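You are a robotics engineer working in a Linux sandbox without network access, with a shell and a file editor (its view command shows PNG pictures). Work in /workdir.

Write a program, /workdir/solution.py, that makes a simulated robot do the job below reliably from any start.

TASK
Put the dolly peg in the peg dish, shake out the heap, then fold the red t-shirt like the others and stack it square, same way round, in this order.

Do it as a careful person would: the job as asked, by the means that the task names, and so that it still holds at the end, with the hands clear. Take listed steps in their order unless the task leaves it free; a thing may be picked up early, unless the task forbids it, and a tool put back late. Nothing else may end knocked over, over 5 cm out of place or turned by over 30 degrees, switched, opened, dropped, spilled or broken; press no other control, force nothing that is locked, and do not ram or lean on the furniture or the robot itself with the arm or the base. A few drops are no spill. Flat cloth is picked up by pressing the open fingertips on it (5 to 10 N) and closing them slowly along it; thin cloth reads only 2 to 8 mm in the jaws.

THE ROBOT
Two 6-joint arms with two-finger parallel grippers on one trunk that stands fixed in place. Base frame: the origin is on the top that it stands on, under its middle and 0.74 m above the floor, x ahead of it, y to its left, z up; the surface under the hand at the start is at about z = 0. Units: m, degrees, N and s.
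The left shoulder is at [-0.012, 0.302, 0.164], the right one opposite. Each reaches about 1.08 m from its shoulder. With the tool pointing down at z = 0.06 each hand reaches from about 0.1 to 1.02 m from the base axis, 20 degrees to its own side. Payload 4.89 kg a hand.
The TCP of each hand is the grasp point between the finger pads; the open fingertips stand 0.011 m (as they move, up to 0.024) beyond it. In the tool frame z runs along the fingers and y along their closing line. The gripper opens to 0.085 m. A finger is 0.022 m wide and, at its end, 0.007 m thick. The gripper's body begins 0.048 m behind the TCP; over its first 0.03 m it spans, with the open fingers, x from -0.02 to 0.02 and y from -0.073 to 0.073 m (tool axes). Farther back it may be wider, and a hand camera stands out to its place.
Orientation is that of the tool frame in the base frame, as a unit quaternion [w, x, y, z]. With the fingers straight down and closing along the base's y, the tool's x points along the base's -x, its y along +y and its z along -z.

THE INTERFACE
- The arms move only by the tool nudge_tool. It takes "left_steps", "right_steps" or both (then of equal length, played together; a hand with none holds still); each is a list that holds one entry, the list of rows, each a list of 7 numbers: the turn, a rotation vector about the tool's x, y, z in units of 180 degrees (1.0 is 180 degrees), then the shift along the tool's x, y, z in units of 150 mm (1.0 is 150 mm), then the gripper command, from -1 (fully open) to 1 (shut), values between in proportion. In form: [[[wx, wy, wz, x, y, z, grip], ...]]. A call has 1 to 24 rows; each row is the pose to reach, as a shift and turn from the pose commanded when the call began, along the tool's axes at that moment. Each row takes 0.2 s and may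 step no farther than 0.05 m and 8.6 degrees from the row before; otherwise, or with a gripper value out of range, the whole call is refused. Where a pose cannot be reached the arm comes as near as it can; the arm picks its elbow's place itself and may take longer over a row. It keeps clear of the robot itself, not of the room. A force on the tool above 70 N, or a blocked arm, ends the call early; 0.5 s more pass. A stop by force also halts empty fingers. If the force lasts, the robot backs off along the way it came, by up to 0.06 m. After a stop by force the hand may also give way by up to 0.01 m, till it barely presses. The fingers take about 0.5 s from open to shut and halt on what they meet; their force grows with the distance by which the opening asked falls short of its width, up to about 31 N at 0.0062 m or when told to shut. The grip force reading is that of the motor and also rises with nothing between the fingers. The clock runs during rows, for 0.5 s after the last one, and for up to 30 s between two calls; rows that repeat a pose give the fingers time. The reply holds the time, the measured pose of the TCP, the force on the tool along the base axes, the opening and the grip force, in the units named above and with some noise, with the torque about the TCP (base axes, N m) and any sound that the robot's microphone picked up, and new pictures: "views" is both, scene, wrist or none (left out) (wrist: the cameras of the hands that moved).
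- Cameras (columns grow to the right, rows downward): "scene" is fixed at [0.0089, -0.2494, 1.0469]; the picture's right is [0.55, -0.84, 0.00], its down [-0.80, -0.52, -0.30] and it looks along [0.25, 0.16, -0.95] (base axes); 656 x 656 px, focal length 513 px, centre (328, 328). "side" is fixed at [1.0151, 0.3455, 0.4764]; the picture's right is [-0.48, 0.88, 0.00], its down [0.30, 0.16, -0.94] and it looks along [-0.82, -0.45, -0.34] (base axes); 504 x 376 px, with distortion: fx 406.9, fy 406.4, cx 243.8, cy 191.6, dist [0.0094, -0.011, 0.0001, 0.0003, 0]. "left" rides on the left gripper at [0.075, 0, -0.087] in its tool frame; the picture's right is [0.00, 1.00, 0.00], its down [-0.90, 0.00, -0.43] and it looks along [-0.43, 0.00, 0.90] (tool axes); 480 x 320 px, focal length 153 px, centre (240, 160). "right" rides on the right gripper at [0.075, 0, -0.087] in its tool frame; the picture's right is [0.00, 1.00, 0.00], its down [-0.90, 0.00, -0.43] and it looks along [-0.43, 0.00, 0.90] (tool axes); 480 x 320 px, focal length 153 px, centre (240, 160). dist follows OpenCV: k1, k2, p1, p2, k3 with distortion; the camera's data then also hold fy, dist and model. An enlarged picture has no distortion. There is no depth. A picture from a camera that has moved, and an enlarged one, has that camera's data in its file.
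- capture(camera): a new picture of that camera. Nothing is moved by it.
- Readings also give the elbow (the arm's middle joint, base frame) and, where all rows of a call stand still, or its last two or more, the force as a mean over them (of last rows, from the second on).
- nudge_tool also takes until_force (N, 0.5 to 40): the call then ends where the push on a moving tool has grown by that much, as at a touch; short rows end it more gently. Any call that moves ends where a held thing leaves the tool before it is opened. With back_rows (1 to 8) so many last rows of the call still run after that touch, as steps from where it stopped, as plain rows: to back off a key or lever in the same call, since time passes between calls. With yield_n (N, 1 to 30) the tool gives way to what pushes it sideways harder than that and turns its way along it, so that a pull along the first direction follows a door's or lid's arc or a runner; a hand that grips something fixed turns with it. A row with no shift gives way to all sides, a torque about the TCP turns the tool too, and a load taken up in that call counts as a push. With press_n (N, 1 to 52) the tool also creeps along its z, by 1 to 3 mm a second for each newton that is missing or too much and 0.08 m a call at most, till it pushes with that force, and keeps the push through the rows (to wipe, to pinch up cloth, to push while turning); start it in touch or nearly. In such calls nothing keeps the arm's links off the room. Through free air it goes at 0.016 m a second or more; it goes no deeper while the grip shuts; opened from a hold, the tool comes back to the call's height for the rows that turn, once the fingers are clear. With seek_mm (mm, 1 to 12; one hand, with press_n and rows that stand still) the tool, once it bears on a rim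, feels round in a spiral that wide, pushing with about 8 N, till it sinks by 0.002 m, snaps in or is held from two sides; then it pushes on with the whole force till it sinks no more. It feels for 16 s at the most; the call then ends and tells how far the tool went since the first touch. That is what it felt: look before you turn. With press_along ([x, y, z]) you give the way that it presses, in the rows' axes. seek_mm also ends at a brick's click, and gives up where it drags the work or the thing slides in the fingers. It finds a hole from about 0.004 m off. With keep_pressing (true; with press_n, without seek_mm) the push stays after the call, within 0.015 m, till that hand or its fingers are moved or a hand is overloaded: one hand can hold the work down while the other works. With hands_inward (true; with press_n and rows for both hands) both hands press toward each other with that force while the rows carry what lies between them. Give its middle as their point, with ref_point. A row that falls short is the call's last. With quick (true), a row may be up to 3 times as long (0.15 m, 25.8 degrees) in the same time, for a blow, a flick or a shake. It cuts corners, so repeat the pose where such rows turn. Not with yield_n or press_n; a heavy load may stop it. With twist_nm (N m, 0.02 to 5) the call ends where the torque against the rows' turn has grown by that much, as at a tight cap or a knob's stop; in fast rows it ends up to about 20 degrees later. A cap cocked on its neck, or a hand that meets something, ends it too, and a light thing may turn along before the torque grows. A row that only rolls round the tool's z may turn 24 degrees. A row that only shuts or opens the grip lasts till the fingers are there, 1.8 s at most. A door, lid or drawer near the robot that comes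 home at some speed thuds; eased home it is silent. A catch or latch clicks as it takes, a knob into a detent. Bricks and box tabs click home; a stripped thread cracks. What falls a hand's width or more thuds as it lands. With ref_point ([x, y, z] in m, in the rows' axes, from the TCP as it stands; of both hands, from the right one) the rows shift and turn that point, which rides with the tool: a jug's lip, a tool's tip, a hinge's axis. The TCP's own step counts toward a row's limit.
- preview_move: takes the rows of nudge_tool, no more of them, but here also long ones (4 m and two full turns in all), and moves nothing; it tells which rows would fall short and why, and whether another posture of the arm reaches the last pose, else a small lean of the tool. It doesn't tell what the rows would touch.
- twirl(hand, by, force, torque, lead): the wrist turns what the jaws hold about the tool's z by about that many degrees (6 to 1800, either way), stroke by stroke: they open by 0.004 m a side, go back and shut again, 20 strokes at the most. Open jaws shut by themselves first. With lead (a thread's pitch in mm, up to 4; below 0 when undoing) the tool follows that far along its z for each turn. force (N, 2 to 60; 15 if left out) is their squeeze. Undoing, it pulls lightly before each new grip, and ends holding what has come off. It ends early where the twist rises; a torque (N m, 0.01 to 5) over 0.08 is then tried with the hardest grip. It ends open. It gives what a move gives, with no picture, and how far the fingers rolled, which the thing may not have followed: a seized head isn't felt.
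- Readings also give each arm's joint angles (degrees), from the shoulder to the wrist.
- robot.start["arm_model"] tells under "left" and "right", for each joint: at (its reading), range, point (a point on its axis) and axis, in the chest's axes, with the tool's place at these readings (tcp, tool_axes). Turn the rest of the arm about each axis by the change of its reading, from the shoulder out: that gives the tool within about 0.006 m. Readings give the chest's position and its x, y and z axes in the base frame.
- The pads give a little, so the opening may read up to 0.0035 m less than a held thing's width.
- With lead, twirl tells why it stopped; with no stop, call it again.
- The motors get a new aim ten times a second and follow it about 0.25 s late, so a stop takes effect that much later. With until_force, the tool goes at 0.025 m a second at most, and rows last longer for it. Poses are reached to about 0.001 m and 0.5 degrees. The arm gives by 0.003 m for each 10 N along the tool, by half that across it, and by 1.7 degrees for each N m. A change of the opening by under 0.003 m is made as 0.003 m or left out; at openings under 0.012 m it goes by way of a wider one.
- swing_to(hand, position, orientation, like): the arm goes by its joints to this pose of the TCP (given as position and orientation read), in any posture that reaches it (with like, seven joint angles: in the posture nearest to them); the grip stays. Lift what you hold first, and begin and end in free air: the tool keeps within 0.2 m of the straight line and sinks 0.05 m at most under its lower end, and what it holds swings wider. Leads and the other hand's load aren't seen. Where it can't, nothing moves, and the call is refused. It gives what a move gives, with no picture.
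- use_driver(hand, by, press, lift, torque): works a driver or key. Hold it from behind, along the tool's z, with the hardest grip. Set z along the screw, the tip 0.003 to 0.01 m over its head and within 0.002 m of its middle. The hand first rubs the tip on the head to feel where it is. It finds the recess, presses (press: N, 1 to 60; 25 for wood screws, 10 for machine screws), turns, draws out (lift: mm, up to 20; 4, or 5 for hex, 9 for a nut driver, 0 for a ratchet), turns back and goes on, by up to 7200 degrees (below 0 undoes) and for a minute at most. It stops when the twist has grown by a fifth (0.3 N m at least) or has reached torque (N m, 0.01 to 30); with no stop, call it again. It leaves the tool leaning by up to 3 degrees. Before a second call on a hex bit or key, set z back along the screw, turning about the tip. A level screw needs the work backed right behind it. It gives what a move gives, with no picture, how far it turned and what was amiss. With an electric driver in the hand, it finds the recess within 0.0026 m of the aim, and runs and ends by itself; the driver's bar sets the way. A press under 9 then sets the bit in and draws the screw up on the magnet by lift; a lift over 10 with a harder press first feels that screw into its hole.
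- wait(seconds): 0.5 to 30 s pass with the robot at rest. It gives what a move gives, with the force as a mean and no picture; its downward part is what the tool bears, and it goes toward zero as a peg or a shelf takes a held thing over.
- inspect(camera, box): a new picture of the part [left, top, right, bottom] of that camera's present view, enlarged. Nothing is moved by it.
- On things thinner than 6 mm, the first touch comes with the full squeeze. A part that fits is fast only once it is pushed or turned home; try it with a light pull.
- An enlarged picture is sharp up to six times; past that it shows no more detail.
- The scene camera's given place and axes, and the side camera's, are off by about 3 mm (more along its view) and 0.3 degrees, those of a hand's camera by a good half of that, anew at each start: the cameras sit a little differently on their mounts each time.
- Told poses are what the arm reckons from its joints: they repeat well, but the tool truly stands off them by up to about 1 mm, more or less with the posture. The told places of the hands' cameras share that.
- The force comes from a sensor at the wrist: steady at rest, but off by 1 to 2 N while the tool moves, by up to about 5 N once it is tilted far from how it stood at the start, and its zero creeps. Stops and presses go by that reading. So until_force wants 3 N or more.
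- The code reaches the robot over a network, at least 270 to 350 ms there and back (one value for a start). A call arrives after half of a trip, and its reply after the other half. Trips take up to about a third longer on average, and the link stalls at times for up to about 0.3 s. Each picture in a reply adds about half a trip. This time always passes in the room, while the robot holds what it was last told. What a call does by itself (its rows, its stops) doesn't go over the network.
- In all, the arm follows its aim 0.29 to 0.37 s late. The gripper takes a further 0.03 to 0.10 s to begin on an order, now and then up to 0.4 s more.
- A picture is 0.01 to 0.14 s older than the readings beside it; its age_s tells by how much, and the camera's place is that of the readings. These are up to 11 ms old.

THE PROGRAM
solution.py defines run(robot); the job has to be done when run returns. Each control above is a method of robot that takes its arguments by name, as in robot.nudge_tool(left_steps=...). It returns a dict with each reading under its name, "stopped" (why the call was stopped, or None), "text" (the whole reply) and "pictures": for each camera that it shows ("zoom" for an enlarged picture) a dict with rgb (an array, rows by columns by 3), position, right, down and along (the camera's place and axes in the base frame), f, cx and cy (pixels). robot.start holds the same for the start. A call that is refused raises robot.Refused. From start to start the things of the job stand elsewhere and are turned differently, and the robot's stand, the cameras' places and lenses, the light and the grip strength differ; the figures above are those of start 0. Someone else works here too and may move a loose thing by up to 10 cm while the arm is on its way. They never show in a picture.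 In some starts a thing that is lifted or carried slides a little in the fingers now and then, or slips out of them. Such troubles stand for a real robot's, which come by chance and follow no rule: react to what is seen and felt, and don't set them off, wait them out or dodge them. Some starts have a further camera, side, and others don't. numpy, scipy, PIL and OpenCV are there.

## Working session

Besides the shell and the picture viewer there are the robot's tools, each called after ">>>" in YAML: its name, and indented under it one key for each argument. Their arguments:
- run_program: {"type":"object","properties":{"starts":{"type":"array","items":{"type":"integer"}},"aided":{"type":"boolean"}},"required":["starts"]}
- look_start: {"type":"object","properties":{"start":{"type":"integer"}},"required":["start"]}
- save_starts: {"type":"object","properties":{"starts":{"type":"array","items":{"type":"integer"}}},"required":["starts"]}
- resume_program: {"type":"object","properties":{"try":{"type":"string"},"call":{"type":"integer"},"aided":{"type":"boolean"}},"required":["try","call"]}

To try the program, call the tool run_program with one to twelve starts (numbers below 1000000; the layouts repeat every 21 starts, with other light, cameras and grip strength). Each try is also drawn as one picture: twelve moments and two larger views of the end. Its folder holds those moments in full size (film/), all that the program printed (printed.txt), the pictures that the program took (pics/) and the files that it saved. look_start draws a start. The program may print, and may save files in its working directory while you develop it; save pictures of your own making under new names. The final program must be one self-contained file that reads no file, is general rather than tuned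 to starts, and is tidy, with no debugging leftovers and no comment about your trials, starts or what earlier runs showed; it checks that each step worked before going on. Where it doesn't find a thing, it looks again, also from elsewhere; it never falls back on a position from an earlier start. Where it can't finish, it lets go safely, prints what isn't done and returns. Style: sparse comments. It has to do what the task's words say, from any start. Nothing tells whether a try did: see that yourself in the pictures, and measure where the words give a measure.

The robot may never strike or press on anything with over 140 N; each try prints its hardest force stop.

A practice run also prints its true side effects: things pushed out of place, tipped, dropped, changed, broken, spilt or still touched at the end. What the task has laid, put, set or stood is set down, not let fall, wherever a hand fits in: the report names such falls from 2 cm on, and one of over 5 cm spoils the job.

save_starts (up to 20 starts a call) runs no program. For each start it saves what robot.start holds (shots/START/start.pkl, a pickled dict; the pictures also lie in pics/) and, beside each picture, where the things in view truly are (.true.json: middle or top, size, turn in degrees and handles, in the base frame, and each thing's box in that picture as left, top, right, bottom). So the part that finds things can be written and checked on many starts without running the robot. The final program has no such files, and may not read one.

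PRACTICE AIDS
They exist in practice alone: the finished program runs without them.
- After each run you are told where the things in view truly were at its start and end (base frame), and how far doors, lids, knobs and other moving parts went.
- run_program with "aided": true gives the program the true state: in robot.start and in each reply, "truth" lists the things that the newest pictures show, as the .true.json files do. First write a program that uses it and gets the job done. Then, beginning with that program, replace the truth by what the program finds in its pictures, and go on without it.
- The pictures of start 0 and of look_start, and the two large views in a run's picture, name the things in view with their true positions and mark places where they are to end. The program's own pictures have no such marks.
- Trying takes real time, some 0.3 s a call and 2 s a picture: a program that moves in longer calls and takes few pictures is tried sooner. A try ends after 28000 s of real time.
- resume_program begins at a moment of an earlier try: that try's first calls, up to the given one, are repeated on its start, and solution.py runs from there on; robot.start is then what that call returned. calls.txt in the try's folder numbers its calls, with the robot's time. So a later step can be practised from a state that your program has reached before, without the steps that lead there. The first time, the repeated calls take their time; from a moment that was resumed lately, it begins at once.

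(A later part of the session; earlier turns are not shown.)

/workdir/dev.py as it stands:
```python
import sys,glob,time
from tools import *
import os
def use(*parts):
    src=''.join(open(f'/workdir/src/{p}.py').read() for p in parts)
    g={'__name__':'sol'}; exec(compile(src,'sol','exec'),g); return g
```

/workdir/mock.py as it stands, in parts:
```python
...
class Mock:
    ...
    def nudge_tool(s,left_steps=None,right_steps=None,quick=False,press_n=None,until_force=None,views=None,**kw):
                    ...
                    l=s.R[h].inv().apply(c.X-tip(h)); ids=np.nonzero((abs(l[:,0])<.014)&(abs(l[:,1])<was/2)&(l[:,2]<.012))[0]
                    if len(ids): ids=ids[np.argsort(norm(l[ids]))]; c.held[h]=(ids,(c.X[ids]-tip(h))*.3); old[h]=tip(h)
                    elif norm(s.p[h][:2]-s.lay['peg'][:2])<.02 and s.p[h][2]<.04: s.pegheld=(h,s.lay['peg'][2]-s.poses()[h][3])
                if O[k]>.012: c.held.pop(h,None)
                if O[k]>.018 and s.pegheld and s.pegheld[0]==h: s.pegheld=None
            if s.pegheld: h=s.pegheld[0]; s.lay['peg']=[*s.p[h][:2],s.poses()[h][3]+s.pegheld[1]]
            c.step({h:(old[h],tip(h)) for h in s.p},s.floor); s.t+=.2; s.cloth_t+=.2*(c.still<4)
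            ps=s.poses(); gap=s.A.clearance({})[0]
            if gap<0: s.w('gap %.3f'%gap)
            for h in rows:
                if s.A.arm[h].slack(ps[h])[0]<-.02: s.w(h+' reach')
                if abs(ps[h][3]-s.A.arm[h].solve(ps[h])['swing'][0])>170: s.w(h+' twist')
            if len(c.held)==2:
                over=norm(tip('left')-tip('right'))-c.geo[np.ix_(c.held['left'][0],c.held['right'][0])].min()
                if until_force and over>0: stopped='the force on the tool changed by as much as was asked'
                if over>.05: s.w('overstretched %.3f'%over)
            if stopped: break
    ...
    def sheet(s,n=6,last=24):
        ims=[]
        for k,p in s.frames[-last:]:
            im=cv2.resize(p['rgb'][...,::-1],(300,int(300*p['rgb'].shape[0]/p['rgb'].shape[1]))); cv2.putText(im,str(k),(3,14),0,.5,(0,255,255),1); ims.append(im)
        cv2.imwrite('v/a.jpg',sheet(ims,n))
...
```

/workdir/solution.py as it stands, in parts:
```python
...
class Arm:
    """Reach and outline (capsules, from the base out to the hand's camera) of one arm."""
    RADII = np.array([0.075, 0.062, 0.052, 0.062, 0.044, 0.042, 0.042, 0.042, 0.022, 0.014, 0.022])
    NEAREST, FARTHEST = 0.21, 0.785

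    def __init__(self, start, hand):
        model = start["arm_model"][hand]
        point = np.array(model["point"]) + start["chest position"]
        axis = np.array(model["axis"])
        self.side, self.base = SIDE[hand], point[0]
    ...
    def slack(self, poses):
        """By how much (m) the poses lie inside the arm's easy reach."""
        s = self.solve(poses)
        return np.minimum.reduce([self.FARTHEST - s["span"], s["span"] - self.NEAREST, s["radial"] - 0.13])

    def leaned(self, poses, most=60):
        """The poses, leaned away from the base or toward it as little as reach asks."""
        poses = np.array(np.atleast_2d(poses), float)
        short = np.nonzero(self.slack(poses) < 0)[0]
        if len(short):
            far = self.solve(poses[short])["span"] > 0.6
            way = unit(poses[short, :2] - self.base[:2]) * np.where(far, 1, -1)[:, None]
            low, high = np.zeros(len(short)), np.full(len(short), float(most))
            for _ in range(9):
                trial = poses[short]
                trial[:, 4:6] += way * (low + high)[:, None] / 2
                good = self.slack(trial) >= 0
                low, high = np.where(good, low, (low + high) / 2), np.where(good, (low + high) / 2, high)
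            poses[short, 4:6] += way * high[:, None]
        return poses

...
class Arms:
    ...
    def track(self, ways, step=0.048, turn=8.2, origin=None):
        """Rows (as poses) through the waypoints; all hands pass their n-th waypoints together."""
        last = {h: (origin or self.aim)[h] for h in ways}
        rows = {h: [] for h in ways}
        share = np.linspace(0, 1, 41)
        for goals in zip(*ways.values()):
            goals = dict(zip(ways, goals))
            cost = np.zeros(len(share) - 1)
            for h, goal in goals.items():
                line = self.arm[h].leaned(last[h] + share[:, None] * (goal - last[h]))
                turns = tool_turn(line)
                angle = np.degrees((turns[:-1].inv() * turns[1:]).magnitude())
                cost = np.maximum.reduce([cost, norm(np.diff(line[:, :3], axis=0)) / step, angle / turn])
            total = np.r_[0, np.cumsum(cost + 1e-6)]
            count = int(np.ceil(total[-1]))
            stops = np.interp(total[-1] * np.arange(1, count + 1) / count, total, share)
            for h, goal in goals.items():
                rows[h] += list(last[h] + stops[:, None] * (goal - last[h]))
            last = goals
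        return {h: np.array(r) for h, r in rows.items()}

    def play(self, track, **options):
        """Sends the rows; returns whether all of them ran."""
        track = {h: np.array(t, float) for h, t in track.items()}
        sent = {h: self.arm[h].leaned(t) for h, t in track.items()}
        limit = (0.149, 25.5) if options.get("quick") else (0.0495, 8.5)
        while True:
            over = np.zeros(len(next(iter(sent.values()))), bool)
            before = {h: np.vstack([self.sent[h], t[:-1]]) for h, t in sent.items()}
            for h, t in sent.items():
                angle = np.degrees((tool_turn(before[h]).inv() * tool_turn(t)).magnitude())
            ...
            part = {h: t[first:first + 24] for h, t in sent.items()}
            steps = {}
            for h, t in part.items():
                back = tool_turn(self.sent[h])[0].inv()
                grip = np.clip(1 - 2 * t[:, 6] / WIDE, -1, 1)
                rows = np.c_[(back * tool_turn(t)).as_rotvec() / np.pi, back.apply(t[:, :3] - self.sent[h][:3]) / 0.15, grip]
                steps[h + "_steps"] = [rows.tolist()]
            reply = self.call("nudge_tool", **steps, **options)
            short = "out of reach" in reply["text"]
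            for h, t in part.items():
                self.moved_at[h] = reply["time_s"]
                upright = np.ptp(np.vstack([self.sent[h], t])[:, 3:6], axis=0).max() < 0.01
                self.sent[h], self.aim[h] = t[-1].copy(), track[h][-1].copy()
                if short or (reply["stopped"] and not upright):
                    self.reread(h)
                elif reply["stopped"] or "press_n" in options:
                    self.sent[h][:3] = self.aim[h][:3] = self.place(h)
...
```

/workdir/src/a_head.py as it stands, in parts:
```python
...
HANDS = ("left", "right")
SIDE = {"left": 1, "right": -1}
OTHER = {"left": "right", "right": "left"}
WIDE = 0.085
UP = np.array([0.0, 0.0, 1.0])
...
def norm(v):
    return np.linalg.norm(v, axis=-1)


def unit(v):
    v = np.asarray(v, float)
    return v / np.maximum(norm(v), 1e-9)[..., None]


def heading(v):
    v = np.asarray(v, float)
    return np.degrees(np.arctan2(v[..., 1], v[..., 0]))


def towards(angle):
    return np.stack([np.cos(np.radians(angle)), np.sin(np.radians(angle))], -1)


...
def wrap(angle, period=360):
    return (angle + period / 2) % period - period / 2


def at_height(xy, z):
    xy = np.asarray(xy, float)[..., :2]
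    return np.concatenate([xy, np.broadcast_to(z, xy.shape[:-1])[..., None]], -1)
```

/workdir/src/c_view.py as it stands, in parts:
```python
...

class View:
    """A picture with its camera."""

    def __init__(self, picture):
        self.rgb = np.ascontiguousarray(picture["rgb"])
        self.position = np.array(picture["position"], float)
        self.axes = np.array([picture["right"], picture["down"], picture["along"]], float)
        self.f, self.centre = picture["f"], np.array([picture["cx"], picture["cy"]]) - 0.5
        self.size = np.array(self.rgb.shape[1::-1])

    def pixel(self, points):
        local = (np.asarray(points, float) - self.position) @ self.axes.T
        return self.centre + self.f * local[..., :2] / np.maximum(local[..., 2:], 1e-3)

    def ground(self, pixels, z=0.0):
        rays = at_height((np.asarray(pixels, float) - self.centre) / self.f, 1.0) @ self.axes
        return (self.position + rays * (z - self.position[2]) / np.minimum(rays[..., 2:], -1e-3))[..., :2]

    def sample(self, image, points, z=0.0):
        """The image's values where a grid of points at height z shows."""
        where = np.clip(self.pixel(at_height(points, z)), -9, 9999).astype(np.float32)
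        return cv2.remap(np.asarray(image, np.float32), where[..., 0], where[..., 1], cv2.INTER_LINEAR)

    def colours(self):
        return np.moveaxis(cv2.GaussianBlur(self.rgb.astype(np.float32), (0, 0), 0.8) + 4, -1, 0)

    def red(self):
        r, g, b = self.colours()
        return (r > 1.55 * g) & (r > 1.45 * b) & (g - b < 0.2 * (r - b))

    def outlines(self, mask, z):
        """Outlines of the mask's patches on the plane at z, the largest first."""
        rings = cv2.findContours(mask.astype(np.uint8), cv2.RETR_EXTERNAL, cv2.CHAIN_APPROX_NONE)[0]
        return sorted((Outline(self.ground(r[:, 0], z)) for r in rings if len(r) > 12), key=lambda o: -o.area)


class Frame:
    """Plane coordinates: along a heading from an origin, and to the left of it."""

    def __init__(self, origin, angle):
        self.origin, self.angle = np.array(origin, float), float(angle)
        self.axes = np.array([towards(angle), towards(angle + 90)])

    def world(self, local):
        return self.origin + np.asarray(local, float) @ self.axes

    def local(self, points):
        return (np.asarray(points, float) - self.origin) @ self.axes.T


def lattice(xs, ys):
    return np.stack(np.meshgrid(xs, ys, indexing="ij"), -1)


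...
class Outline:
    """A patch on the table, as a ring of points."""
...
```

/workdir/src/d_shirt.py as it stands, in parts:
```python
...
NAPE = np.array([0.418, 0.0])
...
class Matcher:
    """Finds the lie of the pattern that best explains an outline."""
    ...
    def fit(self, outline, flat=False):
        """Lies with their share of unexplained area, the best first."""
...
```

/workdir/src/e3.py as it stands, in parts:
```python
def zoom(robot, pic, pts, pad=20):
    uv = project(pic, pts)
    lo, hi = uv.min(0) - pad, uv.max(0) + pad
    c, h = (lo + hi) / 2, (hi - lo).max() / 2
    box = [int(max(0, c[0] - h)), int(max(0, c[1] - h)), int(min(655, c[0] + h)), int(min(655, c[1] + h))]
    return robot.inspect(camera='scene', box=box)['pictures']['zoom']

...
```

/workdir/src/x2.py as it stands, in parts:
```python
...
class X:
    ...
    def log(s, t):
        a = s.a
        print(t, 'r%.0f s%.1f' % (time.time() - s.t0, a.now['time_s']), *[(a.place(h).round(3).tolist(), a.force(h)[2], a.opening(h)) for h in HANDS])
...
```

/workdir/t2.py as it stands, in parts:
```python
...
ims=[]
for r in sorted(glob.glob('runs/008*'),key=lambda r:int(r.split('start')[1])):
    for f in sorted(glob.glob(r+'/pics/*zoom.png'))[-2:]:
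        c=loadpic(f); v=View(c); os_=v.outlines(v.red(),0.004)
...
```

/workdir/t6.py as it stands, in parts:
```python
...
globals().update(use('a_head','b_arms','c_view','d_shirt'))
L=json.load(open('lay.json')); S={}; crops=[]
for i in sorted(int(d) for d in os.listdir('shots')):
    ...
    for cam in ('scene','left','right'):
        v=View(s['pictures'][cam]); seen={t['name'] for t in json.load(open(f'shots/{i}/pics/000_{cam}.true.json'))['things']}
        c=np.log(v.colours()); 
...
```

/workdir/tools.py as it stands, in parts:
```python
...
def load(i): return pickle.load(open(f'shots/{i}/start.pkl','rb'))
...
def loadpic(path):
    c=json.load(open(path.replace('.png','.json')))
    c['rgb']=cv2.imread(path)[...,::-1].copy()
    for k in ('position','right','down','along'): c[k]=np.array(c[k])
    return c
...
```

```bash
cd /workdir; cat > t7.py <<'E'
from dev import *
globals().update(use('a_head','b_arms','c_view','d_shirt'))
import glob
M=Matcher(); ims=[]; data=[]
fs=[]
for d in sorted(glob.glob('runs/008*')): fs+=sorted(glob.glob(d+'/pics/*zoom.png'))[-2:]
fs+=sorted(glob.glob('runs/009*/pics/*zoom.png'))
for k in fs:
    v=View(loadpic(k)); o=v.outlines(v.red(),.004)
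    if not o or o[0].area<.06: continue
    m,lie=M.fit(o[0])[0]
    if m>.16: continue
    L=lattice(np.arange(.45,.30,-.001),np.arange(-.1,.1,.001))
    P=lie.world(L.reshape(-1,2)).reshape(L.shape)
    im=v.sample(v.rgb,P,.004); g=im[...,0]; g=np.clip((g/np.median(g[70:])-.6)*400,0,255).astype(np.uint8)
    cv2.putText(g,k[9:17]+' %.2f'%m,(2,140),0,.4,255,1); ims.append(g); data.append(k)
for i in range(21):
    L0=json.load(open('lay.json'))[str(i)].get('pile')
    if not L0: continue
    v=View(load(i)['pictures']['scene'])
    P=Frame(L0[:2],L0[2]+90).world(lattice(np.arange(.14,-.01,-.001),np.arange(-.1,.1,.001)))
    g=v.sample(v.rgb,P,.05)[...,0]; ims.append(np.clip((g/np.median(g[70:])-.6)*400,0,255).astype(np.uint8))
cv2.imwrite('v/a.jpg',sheet(ims,7),[1,88])
E
python t7.py
```

```text
(no output)
```

View /workdir/v/a.jpg

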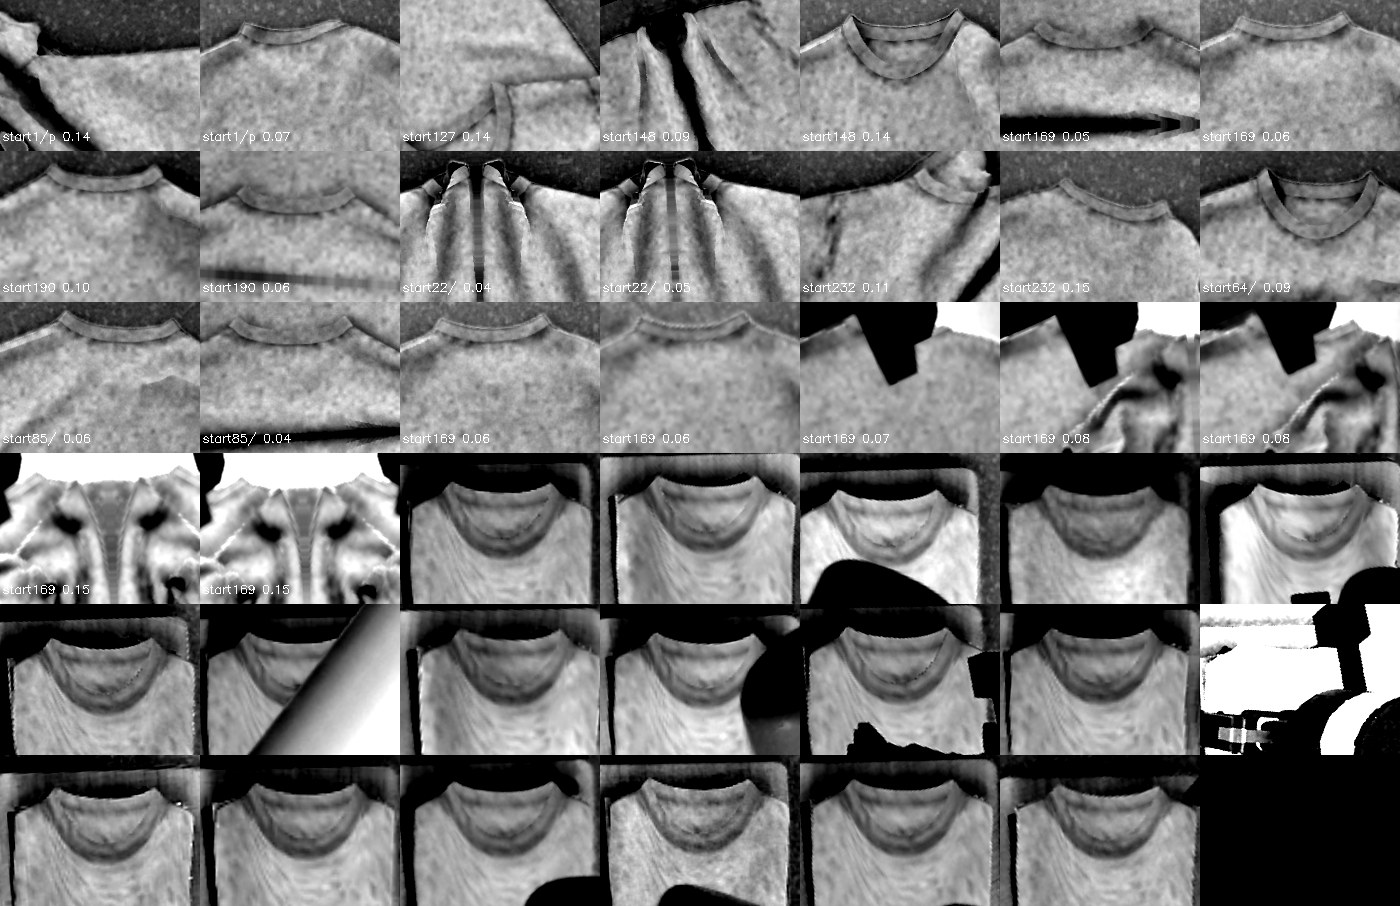

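```bash
cd /workdir; mkdir -p old; cp src/b_arms.py old/b_arms_tcp.py; cp solution.py old/e9_solution.py; python - <<'E'
from tools import *
from scipy.spatial.transform import Rotation as R
for i in (0,1,2,3,5,8,22,43):
    s=load(i)
    for h in ('left',):
        c=s['pictures'][h]; q=R.from_quat(np.roll(s[h+'_orientation'],-1)).inv()
        print(i,q.apply(np.array(c['position'])-s[h+'_position']).round(4),q.apply(c['along']).round(3),c['f'],c['cx'],c['cy'],c['rgb'].shape,s['pictures']['scene']['f'],s['pictures']['scene']['rgb'].shape,np.round(s['pictures']['scene']['position'],2),list(s['pictures']))
print([k for k in s if k!='pictures'])
print(s['text'][:1500])
E
tail -5 runs/012_start169/calls.txt | cut -c1-300; cat src/x_model.py | cut -c1-300
```

```text
0 [ 0.0756 -0.0001 -0.0881] [-0.432  0.     0.902] 153.2 240.0 160.0 (320, 480, 3) 513.4 (656, 656, 3) [ 0.01 -0.25  1.05] ['scene', 'right', 'left', 'side']
1 [ 0.0751  0.     -0.088 ] [-0.432 -0.     0.902] 153.2 240.0 160.0 (320, 480, 3) 525.9 (656, 656, 3) [0.21 0.06 1.1 ] ['scene', 'right', 'left', 'side']
2 [ 0.075  -0.0006 -0.0884] [-0.43   0.002  0.903] 153.2 240.0 160.0 (320, 480, 3) 574.4 (656, 656, 3) [-0.03  0.12  1.1 ] ['scene', 'right', 'left', 'side']
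3 [ 0.0753  0.0003 -0.0882] [-0.429 -0.001  0.903] 153.2 240.0 160.0 (320, 480, 3) 608.5 (656, 656, 3) [ 0.22 -0.02  1.09] ['scene', 'right', 'left', 'side']
5 [ 0.0753  0.0005 -0.0882] [-0.432 -0.001  0.902] 153.2 240.0 160.0 (320, 480, 3) 460.7 (656, 656, 3) [0.42 0.4  1.16] ['scene', 'right', 'left', 'side']
8 [ 0.0755 -0.0001 -0.0884] [-0.432  0.001  0.902] 153.2 240.0 160.0 (320, 480, 3) 517.5 (656, 656, 3) [ 0.19 -0.18  1.15] ['scene', 'right', 'left', 'side']
22 [ 0.0754  0.0003 -0.088 ] [-0.43  -0.     0.903] 153.2 240.0 160.0 (320, 480, 3) 463.4 (656, 656, 3) [0.22 0.11 1.1 ] ['scene', 'right', 'left', 'side']
43 [ 0.0754  0.0003 -0.0881] [-0.431 -0.002  0.902] 153.2 240.0 160.0 (320, 480, 3) 553.1 (656, 656, 3) [0.09 0.02 1.09] ['scene', 'right', 'left', 'side']
['stopped', 'text', 'time_s', 'left_position', 'left_orientation', 'left_wrist_force', 'left_moment', 'left_opening', 'left_grasp_force', 'left_joint angles', 'left_elbow', 'right_position', 'right_orientation', 'right_wrist_force', 'right_moment', 'right_opening', 'right_grasp_force', 'right_joint angles', 'right_elbow', 'chest position', 'chest axes', 'arm_model']
time_s: 0.0
left_position: [0.6043, 0.3969, 0.2674]
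left_orientation: [0.0, 0.0, 1.0, 0.0]
left_wrist_force: [0.0, 0.0, 0.0]
left_moment: [0.0, 0.0, 0.0]
left_opening: 0.0853
left_grasp_force: 0.1
left_joint angles: [-11.8, 5.9, 0.0, 95.5, 101.4, 90.0, -11.9]
left_elbow: [0.1042, 0.422, 0.5871]
right_position: [0.545, -0.134, 0.3225]
right_orientation: [0.0, 0.0, 1.0, 0.0]
right_wrist_force: [0.0, 0.0, 0.0]
right_moment: [0.0, 0.0, 0.0]
right_opening: 0.0853
right_grasp_force: 0.1
right_joint angles: [16.8, 7.5, 0.0, 85.5, 93.0, 90.0, 16.8]
right_elbow: [0.1112, -0.397, 0.5848]
chest position: [0.0, -0.0, 0.1639]
chest axes: [[1.0, 0.0, 0.0], [0.0, 1.0, 0.0], [0.0, 0.0, 1.0]]
111 250.2 s nudge_tool
112 253.3 s nudge_tool
113 253.7 s capture
114 254.2 s inspect
115 254.7 s inspect
MODEL = {'arm_model': {'left': {'at': [-15.89, 0.82, 0.0, 89.4, 90.23, 90.0, -15.88], 'range': [[-170.0, 170.0], [-95.0, 112.0], [0.0, 0.0], [2.0, 164.0], [-66.0, 273.0], [-170.0, 170.0], [-175.0, 175.0]], 'point': [[0.06, 0.42, 0.0], [0.0978, 0.2873, 0.0], [0.0978, 0.2873, 0.0], [0.0678, 0.4149, 0.
```

```bash
cd /workdir; cat > src/b_arms.py <<'E'
# ---------------------------------------------------------------- arms
# A pose is [x, y, z, yaw, lean x, lean y, opening] of the shut fingertips. At yaw 0 the jaws close
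# along the base's y; the lean (degrees) is the way that the fingers point, off the vertical.

TIP = 0.0243
CAMERA = np.array([0.075, 0, -0.088 - TIP])
LEANS = np.vstack([[0, 0]] + [size * towards(np.arange(n) * 360 / n) for size, n in ((11, 6), (23, 12), (37, 14))])


def pose(xy, z, yaw, opening=0.0, lean=(0, 0)):
    xy, lean = np.asarray(xy, float), np.asarray(lean, float)
    return np.stack(np.broadcast_arrays(xy[..., 0], xy[..., 1], z, yaw, lean[..., 0], lean[..., 1], opening), -1)


def changed(old, xy=None, z=None, yaw=None, opening=None, lean=None):
    new = np.array(old, float)
    for where, value in ((slice(0, 2), xy), (2, z), (3, yaw), (slice(4, 6), lean), (6, opening)):
        if value is not None:
            new[..., where] = value
    return new


def tool_turn(poses):
    poses = np.atleast_2d(poses)
    nil = np.zeros(len(poses))
    lean = Rotation.from_rotvec(np.c_[poses[:, 5], -poses[:, 4], nil], degrees=True)
    return lean * Rotation.from_rotvec(np.c_[nil, nil, poses[:, 3]], degrees=True) * Rotation.from_quat([0, 1, 0, 0])


def segment_gaps(a, b, c, d):
    u, v, w = b - a, d - c, a - c
    uu, uv, vv, uw, vw = (np.einsum("...i,...i", p, q) for p, q in ((u, u), (u, v), (v, v), (u, w), (v, w)))
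    s = np.clip((uv * vw - vv * uw) / (uu * vv - uv ** 2 + 1e-12), 0, 1)
    t = np.clip((uv * s + vw) / (vv + 1e-12), 0, 1)
    s = np.clip((uv * t - uw) / (uu + 1e-12), 0, 1)
    return norm(w + s[..., None] * u - t[..., None] * v)


def least_gap(one, other):
    """Between two sets of capsules, each given as (starts, ends, radii)."""
    (a, b, r), (c, d, s) = one, other
    gaps = segment_gaps(a[..., :, None, :], b[..., :, None, :], c[..., None, :, :], d[..., None, :, :])
    return (gaps - r[:, None] - s).min((-1, -2))


def some(capsules, which):
    return capsules[0][..., which, :], capsules[1][..., which, :], capsules[2][which]


def lack(value, least):
    return np.maximum(least - value, 0)


class Arm:
    """Reach and outline (capsules, from the base out to the hand's camera) of one arm."""
    RADII = np.array([0.075, 0.062, 0.052, 0.062, 0.044, 0.042, 0.042, 0.042, 0.022, 0.014, 0.022])
    MAST = (np.array([[0.03, 0, 0.03], [-0.04, 0, 0.1]]), np.array([[-0.04, 0, 0.1], [-0.04, 0, 1]]), np.array([0.04, 0.03]))
    NEAREST, FARTHEST = 0.21, 0.785

    def __init__(self, start, hand):
        model = start["arm_model"][hand]
        point = np.array(model["point"]) + start["chest position"]
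        axis = np.array(model["axis"])
        self.side, self.base = SIDE[hand], point[0]
        flat = point - np.outer((point - self.base) @ axis[1], axis[1])
        wrist = point[5] + axis[5] * ((point[6] - point[5]) @ axis[5])
        self.upper, self.fore = norm(flat[3] - flat[1]), norm(flat[4] - flat[3])
        self.offset, self.link = abs((wrist - self.base) @ axis[1]), norm(wrist - point[5])
        self.tool = norm(np.array(model["tcp"]) + start["chest position"] - wrist) + TIP

    def solve(self, poses):
        poses = np.atleast_2d(poses)
        axes = tool_turn(poses).as_matrix()
        wrist = poses[:, :3] - self.tool * axes[..., 2]
        out = (wrist - self.base)[:, :2]
        swing = heading(out) + self.side * np.degrees(np.arcsin(self.offset / np.maximum(norm(out), self.offset)))
        ahead = at_height(towards(swing), 0)
        inward = self.side * np.cross(ahead, UP)
        link = unit(self.side * np.cross(inward, axes[..., 2]))
        knuckle = wrist - self.link * link - self.offset * inward
        return dict(axes=axes, wrist=wrist, swing=swing, ahead=ahead, inward=inward, link=link, knuckle=knuckle,
                    span=norm(knuckle - self.base), radial=((knuckle - self.base) * ahead).sum(-1))

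    def slack(self, poses):
        """By how much (m) the poses lie inside the arm's easy reach."""
        s = self.solve(poses)
        return np.minimum.reduce([self.FARTHEST - s["span"], s["span"] - self.NEAREST, s["radial"] - 0.13])

    def leaned(self, poses, most=55):
        """The poses, leaned away from the base or toward it as little as reach asks."""
        poses = np.array(np.atleast_2d(poses), float)
        short = np.nonzero(self.slack(poses) < 0)[0]
        if len(short):
            far = self.solve(poses[short])["span"] > 0.6
            way = unit(poses[short, :2] - self.base[:2]) * np.where(far, 1, -1)[:, None]
            low, high = np.zeros(len(short)), lack((poses[short, 4:6] * way).sum(-1), most)
            for _ in range(8):
                trial = poses[short]
                trial[:, 4:6] += way * (low + high)[:, None] / 2
                good = self.slack(trial) >= 0
                low, high = np.where(good, low, (low + high) / 2), np.where(good, (low + high) / 2, high)
            poses[short, 4:6] += way * high[:, None]
        return poses

    def capsules(self, poses):
        poses = np.atleast_2d(poses)
        s = self.solve(poses)
        tip, inward, knuckle, wrist = poses[:, :3], s["inward"], s["knuckle"], s["wrist"]
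        base = self.base + 0 * tip
        x, y, z = s["axes"].transpose(2, 0, 1)
        span = np.minimum(s["span"], self.upper + self.fore - 1e-4)
        rise = np.arctan2(knuckle[:, 2] - base[:, 2], s["radial"])
        rise += np.arccos(np.clip((span ** 2 + self.upper ** 2 - self.fore ** 2) / (2 * span * self.upper), -1, 1))
        elbow = base + self.upper * (np.cos(rise)[:, None] * s["ahead"] + np.sin(rise)[:, None] * UP)
        jaws, pads = np.maximum(poses[:, 6:] / 2 + 0.01, 0.042) * y, poses[:, 6:] / 2 * y
        ends = [(base - 0.12 * UP, base), (base, base + 0.16 * inward), (base + 0.138 * inward, elbow + 0.138 * inward),
                (elbow + 0.16 * inward, elbow), (elbow, knuckle), (knuckle - 0.02 * inward, knuckle + self.offset * inward),
                (wrist - (self.link + 0.03) * s["link"], wrist), (wrist - 0.03 * z, tip - 0.134 * z),
                (tip - 0.079 * z - jaws, tip - 0.079 * z + jaws), (tip - 0.024 * z - pads, tip - 0.024 * z + pads),
                (tip - 0.144 * z, tip - 0.119 * z + 0.075 * x)]
        return (*np.array(ends).transpose(1, 2, 0, 3), self.RADII)

    def strain(self, poses, ground):
        """A penalty for poses out of reach, wound up, or near the table, the mast or the arm's own base."""
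        poses = np.atleast_2d(poses)
        body = self.capsules(poses)
        a, b, radii = some(body, [5, 6, 7, 8, 10])
        height = np.minimum(*[p[..., 2] - ground(p[..., :2]) for p in (a, b)]) - radii
        mast = least_gap(some(body, slice(2, None)), self.MAST)
        own = least_gap(some(body, slice(7, None)), some(body, slice(0, 3)))
        twist = np.abs(poses[:, 3] - self.solve(poses)["swing"])
        return (4000 * (lack(self.slack(poses), -0.002) + lack(height.min(-1), 0.01)) + 6 * lack(152, twist)
                + 2000 * (lack(mast, 0.03) + lack(own, 0.025)))

    def yaw_near(self, xy, yaw, period=360):
        """The equal of a yaw that winds the wrist least."""
        easy = self.solve(pose(xy, 0.1, 0))["swing"].reshape(np.shape(xy)[:-1])
        return easy + wrap(yaw - easy, period)


class Arms:
    """Plans and plays runs of poses on both arms and keeps track of what was commanded."""
    MARGIN = 0.04

    def __init__(self, robot):
        self.robot, self.now = robot, dict(robot.start)
        self.arm = {h: Arm(robot.start, h) for h in HANDS}
        self.sent = {h: pose((0, 0), 0, 0, min(self.opening(h), WIDE)) for h in HANDS}
        self.ground = lambda xy: 0 * xy[..., 0]
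        for h in HANDS:
            self.reread(h)

    def call(self, name, **arguments):
        reply = getattr(self.robot, name)(**arguments)
        self.now.update(reply)
        return reply

    def turn(self, hand):
        return Rotation.from_quat(np.roll(self.now[hand + "_orientation"], -1))

    def place(self, hand):
        return self.now[hand + "_position"] + self.turn(hand).apply(TIP * UP)

    def opening(self, hand):
        return self.now[hand + "_opening"]

    def reread(self, hand):
        z, place = self.turn(hand).apply(UP), self.place(hand)
        lean = unit(z[:2]) * np.degrees(np.arccos(np.clip(-z[2], -1, 1)))
        upright = Rotation.from_rotvec([-lean[1], lean[0], 0], degrees=True) * self.turn(hand)
        yaw = self.arm[hand].yaw_near(place[:2], heading(upright.apply([-1, 0, 0])))
        self.sent[hand] = pose(place, place[2], yaw, self.sent[hand][6], lean)

    def body(self, hand, poses=None):
        return self.arm[hand].capsules(self.sent[hand] if poses is None else poses)

    def clearance(self, poses):
        return least_gap(*[self.body(h, poses.get(h)) for h in HANDS])

    def awkward(self, hand, wanted, taken):
        """The cost of taking one pose for another; near the table a lean along the jaws costs most."""
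        extra = taken[:, 4:6] - wanted[:, 4:6]
        askew = np.abs((extra * towards(taken[:, 3] + 90)).sum(-1))
        low = wanted[:, 2] < 0.012
        return (0.2 + 0.4 * low) * norm(extra) + 1.2 * low * askew + self.arm[hand].strain(taken, self.ground)

    def choices(self, wanted):
        """Each hand's pose with every spare lean, and the cost of each pair of these."""
        taken, cost = {}, []
        for h in HANDS:
            if h in wanted:
                taken[h] = self.arm[h].leaned(changed([wanted[h]] * len(LEANS), lean=wanted[h][4:6] + LEANS))
                cost.append(self.awkward(h, wanted[h][None], taken[h]))
            else:
                taken[h] = self.sent[h][None]
                cost.append(np.zeros(1))
        (a, b, radii), right = (self.body(h, taken[h]) for h in HANDS)
        gap = least_gap((a[:, None], b[:, None], radii), right)
        return taken, cost[0][:, None] + cost[1] + 2000 * lack(gap, self.MARGIN)

    def plain_cost(self, ways):
        taken = {h: self.arm[h].leaned(w) for h, w in ways.items()}
        strain = sum(self.arm[h].strain(t, self.ground) for h, t in taken.items())
        return taken, strain + 2000 * lack(self.clearance(taken), self.MARGIN)

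    def eased(self, ways):
        """The ways, with the leans that keep the arms clear of each other and of the room."""
        ways = self.track(ways, 0.12, 40)
        taken, cost = self.plain_cost(ways)
        if cost.max() < 1:
            return taken
        last, total, trail = {h: self.sent[h][None] for h in HANDS}, np.zeros((1, 1)), []
        for wanted in zip(*ways.values()):
            taken, cost = self.choices(dict(zip(ways, wanted)))
            left, right = (norm(last[h][:, None, 4:6] - taken[h][:, 4:6]) ** 2 / 60 for h in HANDS)
            first = total[:, None, :] + left[:, :, None]
            second = first.min(0)[:, :, None] + right
            trail.append((taken, first.argmin(0), second.argmin(1)))
            last, total = taken, second.min(1) + cost
        i, j = np.unravel_index(total.argmin(), total.shape)
        best = {h: [] for h in HANDS}
        for taken, left, right in trail[::-1]:
            best["left"].append(taken["left"][i])
            best["right"].append(taken["right"][j])
            i, j = left[i, right[i, j]], right[i, j]
        return {h: np.array(best[h][::-1]) for h in ways}

    def track(self, ways, step=0.048, turn=8.2):
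        """Rows (as poses) through the waypoints; all hands pass their n-th waypoints together."""
        last, rows = self.sent, {h: [] for h in ways}
        for goals in zip(*ways.values()):
            goals = dict(zip(ways, goals))
            count = int(np.ceil(max(max(norm(goal[:3] - last[h][:3]) / step, norm(goal[3:6] - last[h][3:6]) / turn, 1)
                                    for h, goal in goals.items())))
            for h, goal in goals.items():
                rows[h] += list(np.linspace(last[h], goal, count + 1)[1:])
            last = goals
        return {h: np.array(r) for h, r in rows.items()}

    def play(self, track, **options):
        """Sends the rows; returns whether all of them ran."""
        track = {h: self.arm[h].leaned(t) for h, t in track.items()}
        limit = (0.149, 25.5) if options.get("quick") else (0.0495, 8.5)
        while True:
            before, over = {h: np.vstack([self.sent[h], t[:-1]]) for h, t in track.items()}, False
            for h, t in track.items():
                was, will = tool_turn(before[h]), tool_turn(t)
                shift = t[:, :3] - before[h][:, :3] - will.apply(TIP * UP) + was.apply(TIP * UP)
                over = over | (norm(shift) > limit[0]) | (np.degrees((was.inv() * will).magnitude()) > limit[1])
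            if not over.any():
                break
            track = {h: np.insert(t, np.nonzero(over)[0], ((t + before[h]) / 2)[over], 0) for h, t in track.items()}
        first = 0
        while first < len(over):
            count = min(24, len(over) - first)
            for h, t in track.items():
                wound = np.nonzero(norm(t[first:first + count, 3:6] - self.sent[h][3:6]) > 150)[0]
                count = min([count, *wound])
            if not self.send({h: t[first:first + count] for h, t in track.items()}, options):
                return False
            first += count
        return True

    def send(self, rows, options):
        steps = {}
        for h, t in rows.items():
            back = tool_turn(self.sent[h])[0].inv()
            turn = back * tool_turn(t)
            shift = back.apply(t[:, :3] - self.sent[h][:3]) - turn.apply(TIP * UP) + TIP * UP
            grip = np.clip(1 - 2 * t[:, 6] / WIDE, -1, 1)
            steps[h + "_steps"] = [np.c_[turn.as_rotvec() / np.pi, shift / 0.15, grip].tolist()]
        reply = self.call("nudge_tool", **steps, **options)
        done = not reply["stopped"] and all(norm(self.place(h) - t[-1, :3]) < 0.1 if "press_n" in options
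                                            else norm(self.place(h) - t[-1, :3]) < 0.025 for h, t in rows.items())
        short = "out of reach" in reply["text"]
        for h, t in rows.items():
            steady = np.ptp(np.vstack([self.sent[h], t])[:, 3:6], axis=0).max() < 0.01
            opening = t[-1, 6] if done or np.ptp(t[:, 6]) == 0 else self.sent[h][6]
            self.sent[h] = changed(t[-1], opening=opening)
            if short or not (done or steady):
                self.reread(h)
            elif not done or "press_n" in options:
                self.sent[h][:3] = self.place(h)
        if short or not done: log('   STOP', reply['stopped'], [l for l in reply['text'].split('\n') if 'reach' in l or 'clear' in l or 'short' in l], {h: (t[-1].round(2).tolist(), self.sent[h].round(2).tolist()) for h, t in rows.items()}, 'gap %.3f' % self.clearance({})[0])  #DBG
        return done

    def run(self, ways, step=0.048, rest=0, **options):
        track = self.track(ways, step, 20 if options.get("quick") else 8.2)
        return self.play({h: np.vstack([t] + [t[-1]] * rest) for h, t in track.items()}, **options)

    def go(self, ways, step=0.048, rest=0):
        return self.run(self.eased(ways), step, rest)

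    def arc(self, hand, goal):
        """Waypoints that rise and swing round the arm's base to the goal."""
        base, now = self.arm[hand].base[:2], self.sent[hand]
        way = np.linspace(now, goal, 4)
        ends = np.array([now[:2], goal[:2]]) - base
        way[:, :2] = base + np.linspace(*norm(ends), 4)[:, None] * towards(np.linspace(*heading(ends), 4))
        way[:3, 2] = np.maximum(way[:3, 2], 0.15)
        way[1:, 6] = goal[6]
        return way

    def park(self, hand, busy):
        """A pose for an idle hand, clear of the other's poses and of what hangs from them."""
        arm, other = self.arm[hand], self.arm[OTHER[hand]]
        xy = arm.base[:2] + 0.42 * towards(arm.side * np.array([10, 35, 60, 85]))
        parks = np.vstack([changed(self.sent[hand], z=max(self.sent[hand][2], 0.25)),
                           pose(xy, 0.3, arm.yaw_near(xy, self.sent[hand][3], 60), self.sent[hand][6])])
        a, b, radii = arm.capsules(parks)
        busy = other.leaned(np.vstack([busy, changed(busy, z=0.1)]))
        gap = least_gap((a[:, None], b[:, None], radii), other.capsules(busy)).min(1)
        return parks[np.argmax(np.minimum(gap, 0.1))]

    def fly(self, goals, busy=(), rest=0):
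        """Brings free hands to their goals; a hand without a goal makes room."""
        goals = dict(goals)
        for h in set(HANDS) - set(goals):
            goals[h] = self.park(h, np.vstack([goals[OTHER[h]], *busy]))
        ways = {h: self.arc(h, goals[h]) for h in HANDS}
        orders = [ways] + [{h: np.vstack([ways[h], [goals[h]] * 3]), OTHER[h]: ways[OTHER[h]][[0, 0, 0, 0, 1, 2, 3]]}
                           for h in HANDS]
        costs = [self.plain_cost(self.track(order, 0.1, 40))[1].max() + 10 * bool(k) for k, order in enumerate(orders)]
        return self.run(self.eased(orders[np.argmin(costs)]), 0.1, rest, quick=True)
E
cat > src/c_view.py.new <<'E'
E
rm src/c_view.py.new; python - <<'E'
import re
s=open('/workdir/src/c_view.py').read()
old=s[s.index('class View'):s.index('class Frame')]
new='''class View:
    """A picture with its camera and the parts of the robot that stand in its way."""

    def __init__(self, picture, capsules=()):
        self.rgb = np.ascontiguousarray(picture["rgb"])
        self.position = np.array(picture["position"], float)
        self.axes = np.array([picture["right"], picture["down"], picture["along"]], float)
        self.f, self.centre = picture["f"], np.array([picture["cx"], picture["cy"]]) - 0.5
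        self.size = np.array(self.rgb.shape[1::-1])
        self.r, self.g, self.b = np.moveaxis(np.log(cv2.GaussianBlur(self.rgb.astype(np.float32), (0, 0), 0.8) + 4), -1, 0)
        self.open = np.ones(self.r.shape, np.uint8)
        for a, b, radius in capsules:
            for point in np.linspace(a, b, 30):
                depth = (point - self.position) @ self.axes[2]
                if depth > 0.03:
                    size = self.f * radius * norm(point - self.position) / depth ** 2
                    cv2.circle(self.open, np.int32(self.pixel(point)).tolist(), int(min(size, 400)), 0, -1)

    def pixel(self, points):
        local = (np.asarray(points, float) - self.position) @ self.axes.T
        return self.centre + self.f * local[..., :2] / np.maximum(local[..., 2:], 1e-3)

    def ground(self, pixels, z=0.0):
        rays = at_height((np.asarray(pixels, float) - self.centre) / self.f, 1.0) @ self.axes
        return (self.position + rays * (z - self.position[2]) / np.minimum(rays[..., 2:], -1e-3))[..., :2]

    def sample(self, image, points, z=0.0):
        """The image's values where a grid of points at height z shows."""
        where = np.clip(self.pixel(at_height(points, z)), -9, 9999).astype(np.float32)
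        return cv2.remap(np.asarray(image, np.float32), where[..., 0], where[..., 1], cv2.INTER_LINEAR)

    def tint(self):
        return np.dstack([self.r - self.g, self.b - self.g])

    def red(self):
        r, g, b = np.exp([self.r, self.g, self.b])
        return (r > 1.55 * g) & (r > 1.45 * b) & (g - b < 0.2 * (r - b))

    def outlines(self, mask, z):
        """Outlines of the mask's patches on the plane at z, the largest first."""
        rings = cv2.findContours(mask.astype(np.uint8), cv2.RETR_EXTERNAL, cv2.CHAIN_APPROX_NONE)[0]
        rings = [self.ground(ring[:, 0], z) for ring in rings if len(ring) > 12]
        return sorted((Outline(ring) for ring in rings if norm(ring).max() < 1.6), key=lambda o: -o.area)

    def whole(self, outline, z=0.0):
        """Whether all round the outline is in sight."""
        ring = outline.centre + (outline.ring - outline.centre) * 1.04
        return self.sample(self.open, ring[None], z).mean() > 0.97

    def neckline(self, nape, z):
        """How clearly the dark arc of a front neckline shows behind a frame that stands on the nape."""
        along = np.radians(np.linspace(-62, 62, 40))
        arcs = np.array([np.c_[0.012 - (0.060 + out) * np.cos(along), (0.060 + out) * np.sin(along)]
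                         for out in (-0.009, -0.006, -0.003, 0.003, 0.006, 0.009)])
        shade, best = cv2.GaussianBlur(self.r, (0, 0), 1.0), -1.0
        shifts = lattice(np.arange(-0.016, 0.0161, 0.002), np.arange(-0.02, 0.0201, 0.0025)).reshape(-1, 1, 1, 2)
        for angle in (-12, 0, 12):
            points = Frame(nape.origin, nape.angle + angle).world(arcs + shifts)
            values = self.sample(shade, points.reshape(-1, 40, 2), z).reshape(-1, 2, 3, 5, 8).mean((2, 4))
            best = max(best, np.sort(values[:, 1] - values[:, 0])[:, :2].mean(1).max())
        return best

    def find_box(self, feature, size, z, centre, radius, cell, rim=None, allowed=None, angles=range(0, 180, 6)):
        """Contrast and frame of the rectangle (or rim) that stands out best from all its sides."""
        axis = np.arange(-radius, radius, cell)
        cells, best = lattice(axis, axis), (-1.0, None)
        (length, width), band = size, max(0.007, 2 * cell)
        for angle in angles:
            points = Frame(centre, angle).world(cells)
            values = self.sample(feature, points, z)

            def mean(x, y, long, wide):
                blurred = cv2.blur(values, (max(round(wide / cell), 1) | 1, max(round(long / cell), 1) | 1))
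                return np.roll(blurred, (-round(x / cell), -round(y / cell)), (0, 1))

            def sides(out, thick):
                return np.array([mean(way * (length / 2 + out), 0, thick, width * 0.8) for way in (1, -1)]
                                + [mean(0, way * (width / 2 + out), length * 0.9, thick) for way in (1, -1)])

            inner = sides(-rim / 2, rim) if rim else np.array([mean(k * length / 3, 0, length / 3, width) for k in (-1, 0, 1)])
            outer = sides(band / 2 + cell, band)
            score = (inner.min(0) - outer.max(0) + inner.mean(0) - outer.mean(0)) / 2
            score[(norm(cells) > radius - length / 2 - band) | (self.sample(self.open, points, z) < 0.5)] = -1
            if allowed:
                score[~allowed(points)] = -1
            peak = np.unravel_index(score.argmax(), score.shape)
            if score[peak] > best[0]:
                best = score[peak], Frame(points[peak], angle)
        return best


'''
s=s.replace(old,new)
s=s.replace('''    def local(self, points):
        return (np.asarray(points, float) - self.origin) @ self.axes.T
''','''    def local(self, points):
        return (np.asarray(points, float) - self.origin) @ self.axes.T

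    def beyond(self, points, size):
        """How far points lie outside a rectangle of this size about the origin."""
        return (np.abs(self.local(points)) - np.array(size) / 2).max(-1)
''')
open('/workdir/src/c_view.py','w').write(s)
E
cat > t8.py <<'E'
from dev import *
globals().update(use('a_head','b_arms','c_view','d_shirt'))
import glob
M=Matcher(); fs=[]
for d in sorted(glob.glob('runs/008*')): fs+=sorted(glob.glob(d+'/pics/*zoom.png'))[-2:]
fs+=sorted(glob.glob('runs/009*/pics/*zoom.png'))[:3]
for k in fs:
    v=View(loadpic(k)); o=v.outlines(v.red(),.004)
    if not o or o[0].area<.11: continue
    m,lie=M.fit(o[0])[0]
    print(k,round(m,2),round(v.neckline(Frame(lie.world(NAPE),lie.frame.angle),.004),3))
for i in range(21):
    L0=json.load(open('lay.json'))[str(i)].get('pile')
    if not L0: continue
    v=View(load(i)['pictures']['scene'])
    print(i,[round(float(v.neckline(Frame(L0[:2]+towards(L0[2]+a)*.098,L0[2]+a),.048)),3) for a in (90,270)],end=';')
E
python t8.py
```

```text
runs/008_start1/pics/044_zoom.png 0.07 0.021
runs/008_start148/pics/046_zoom.png 0.14 0.134
runs/008_start169/pics/044_zoom.png 0.06 0.004
runs/009_start169/pics/045_zoom.png 0.06 0.003
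runs/009_start169/pics/049_zoom.png 0.06 0.014
1 [0.19, 0.091];2 [0.152, -0.01];3 [0.049, -0.042];5 [0.174, -0.001];6 [0.147, 0.027];7 [0.164, -0.005];8 [0.111, -0.046];9 [0.172, -0.009];10 [0.043, -0.002];11 [0.177, -0.104];12 [0.184, 0.003];13 [0.005, 0.156];14 [0.166, -0.015];15 [0.184, -0.005];16 [0.178, 0.101];18 [0.187, -0.01];19 [0.186, 0.036];20 [0.18, 0.004];
```

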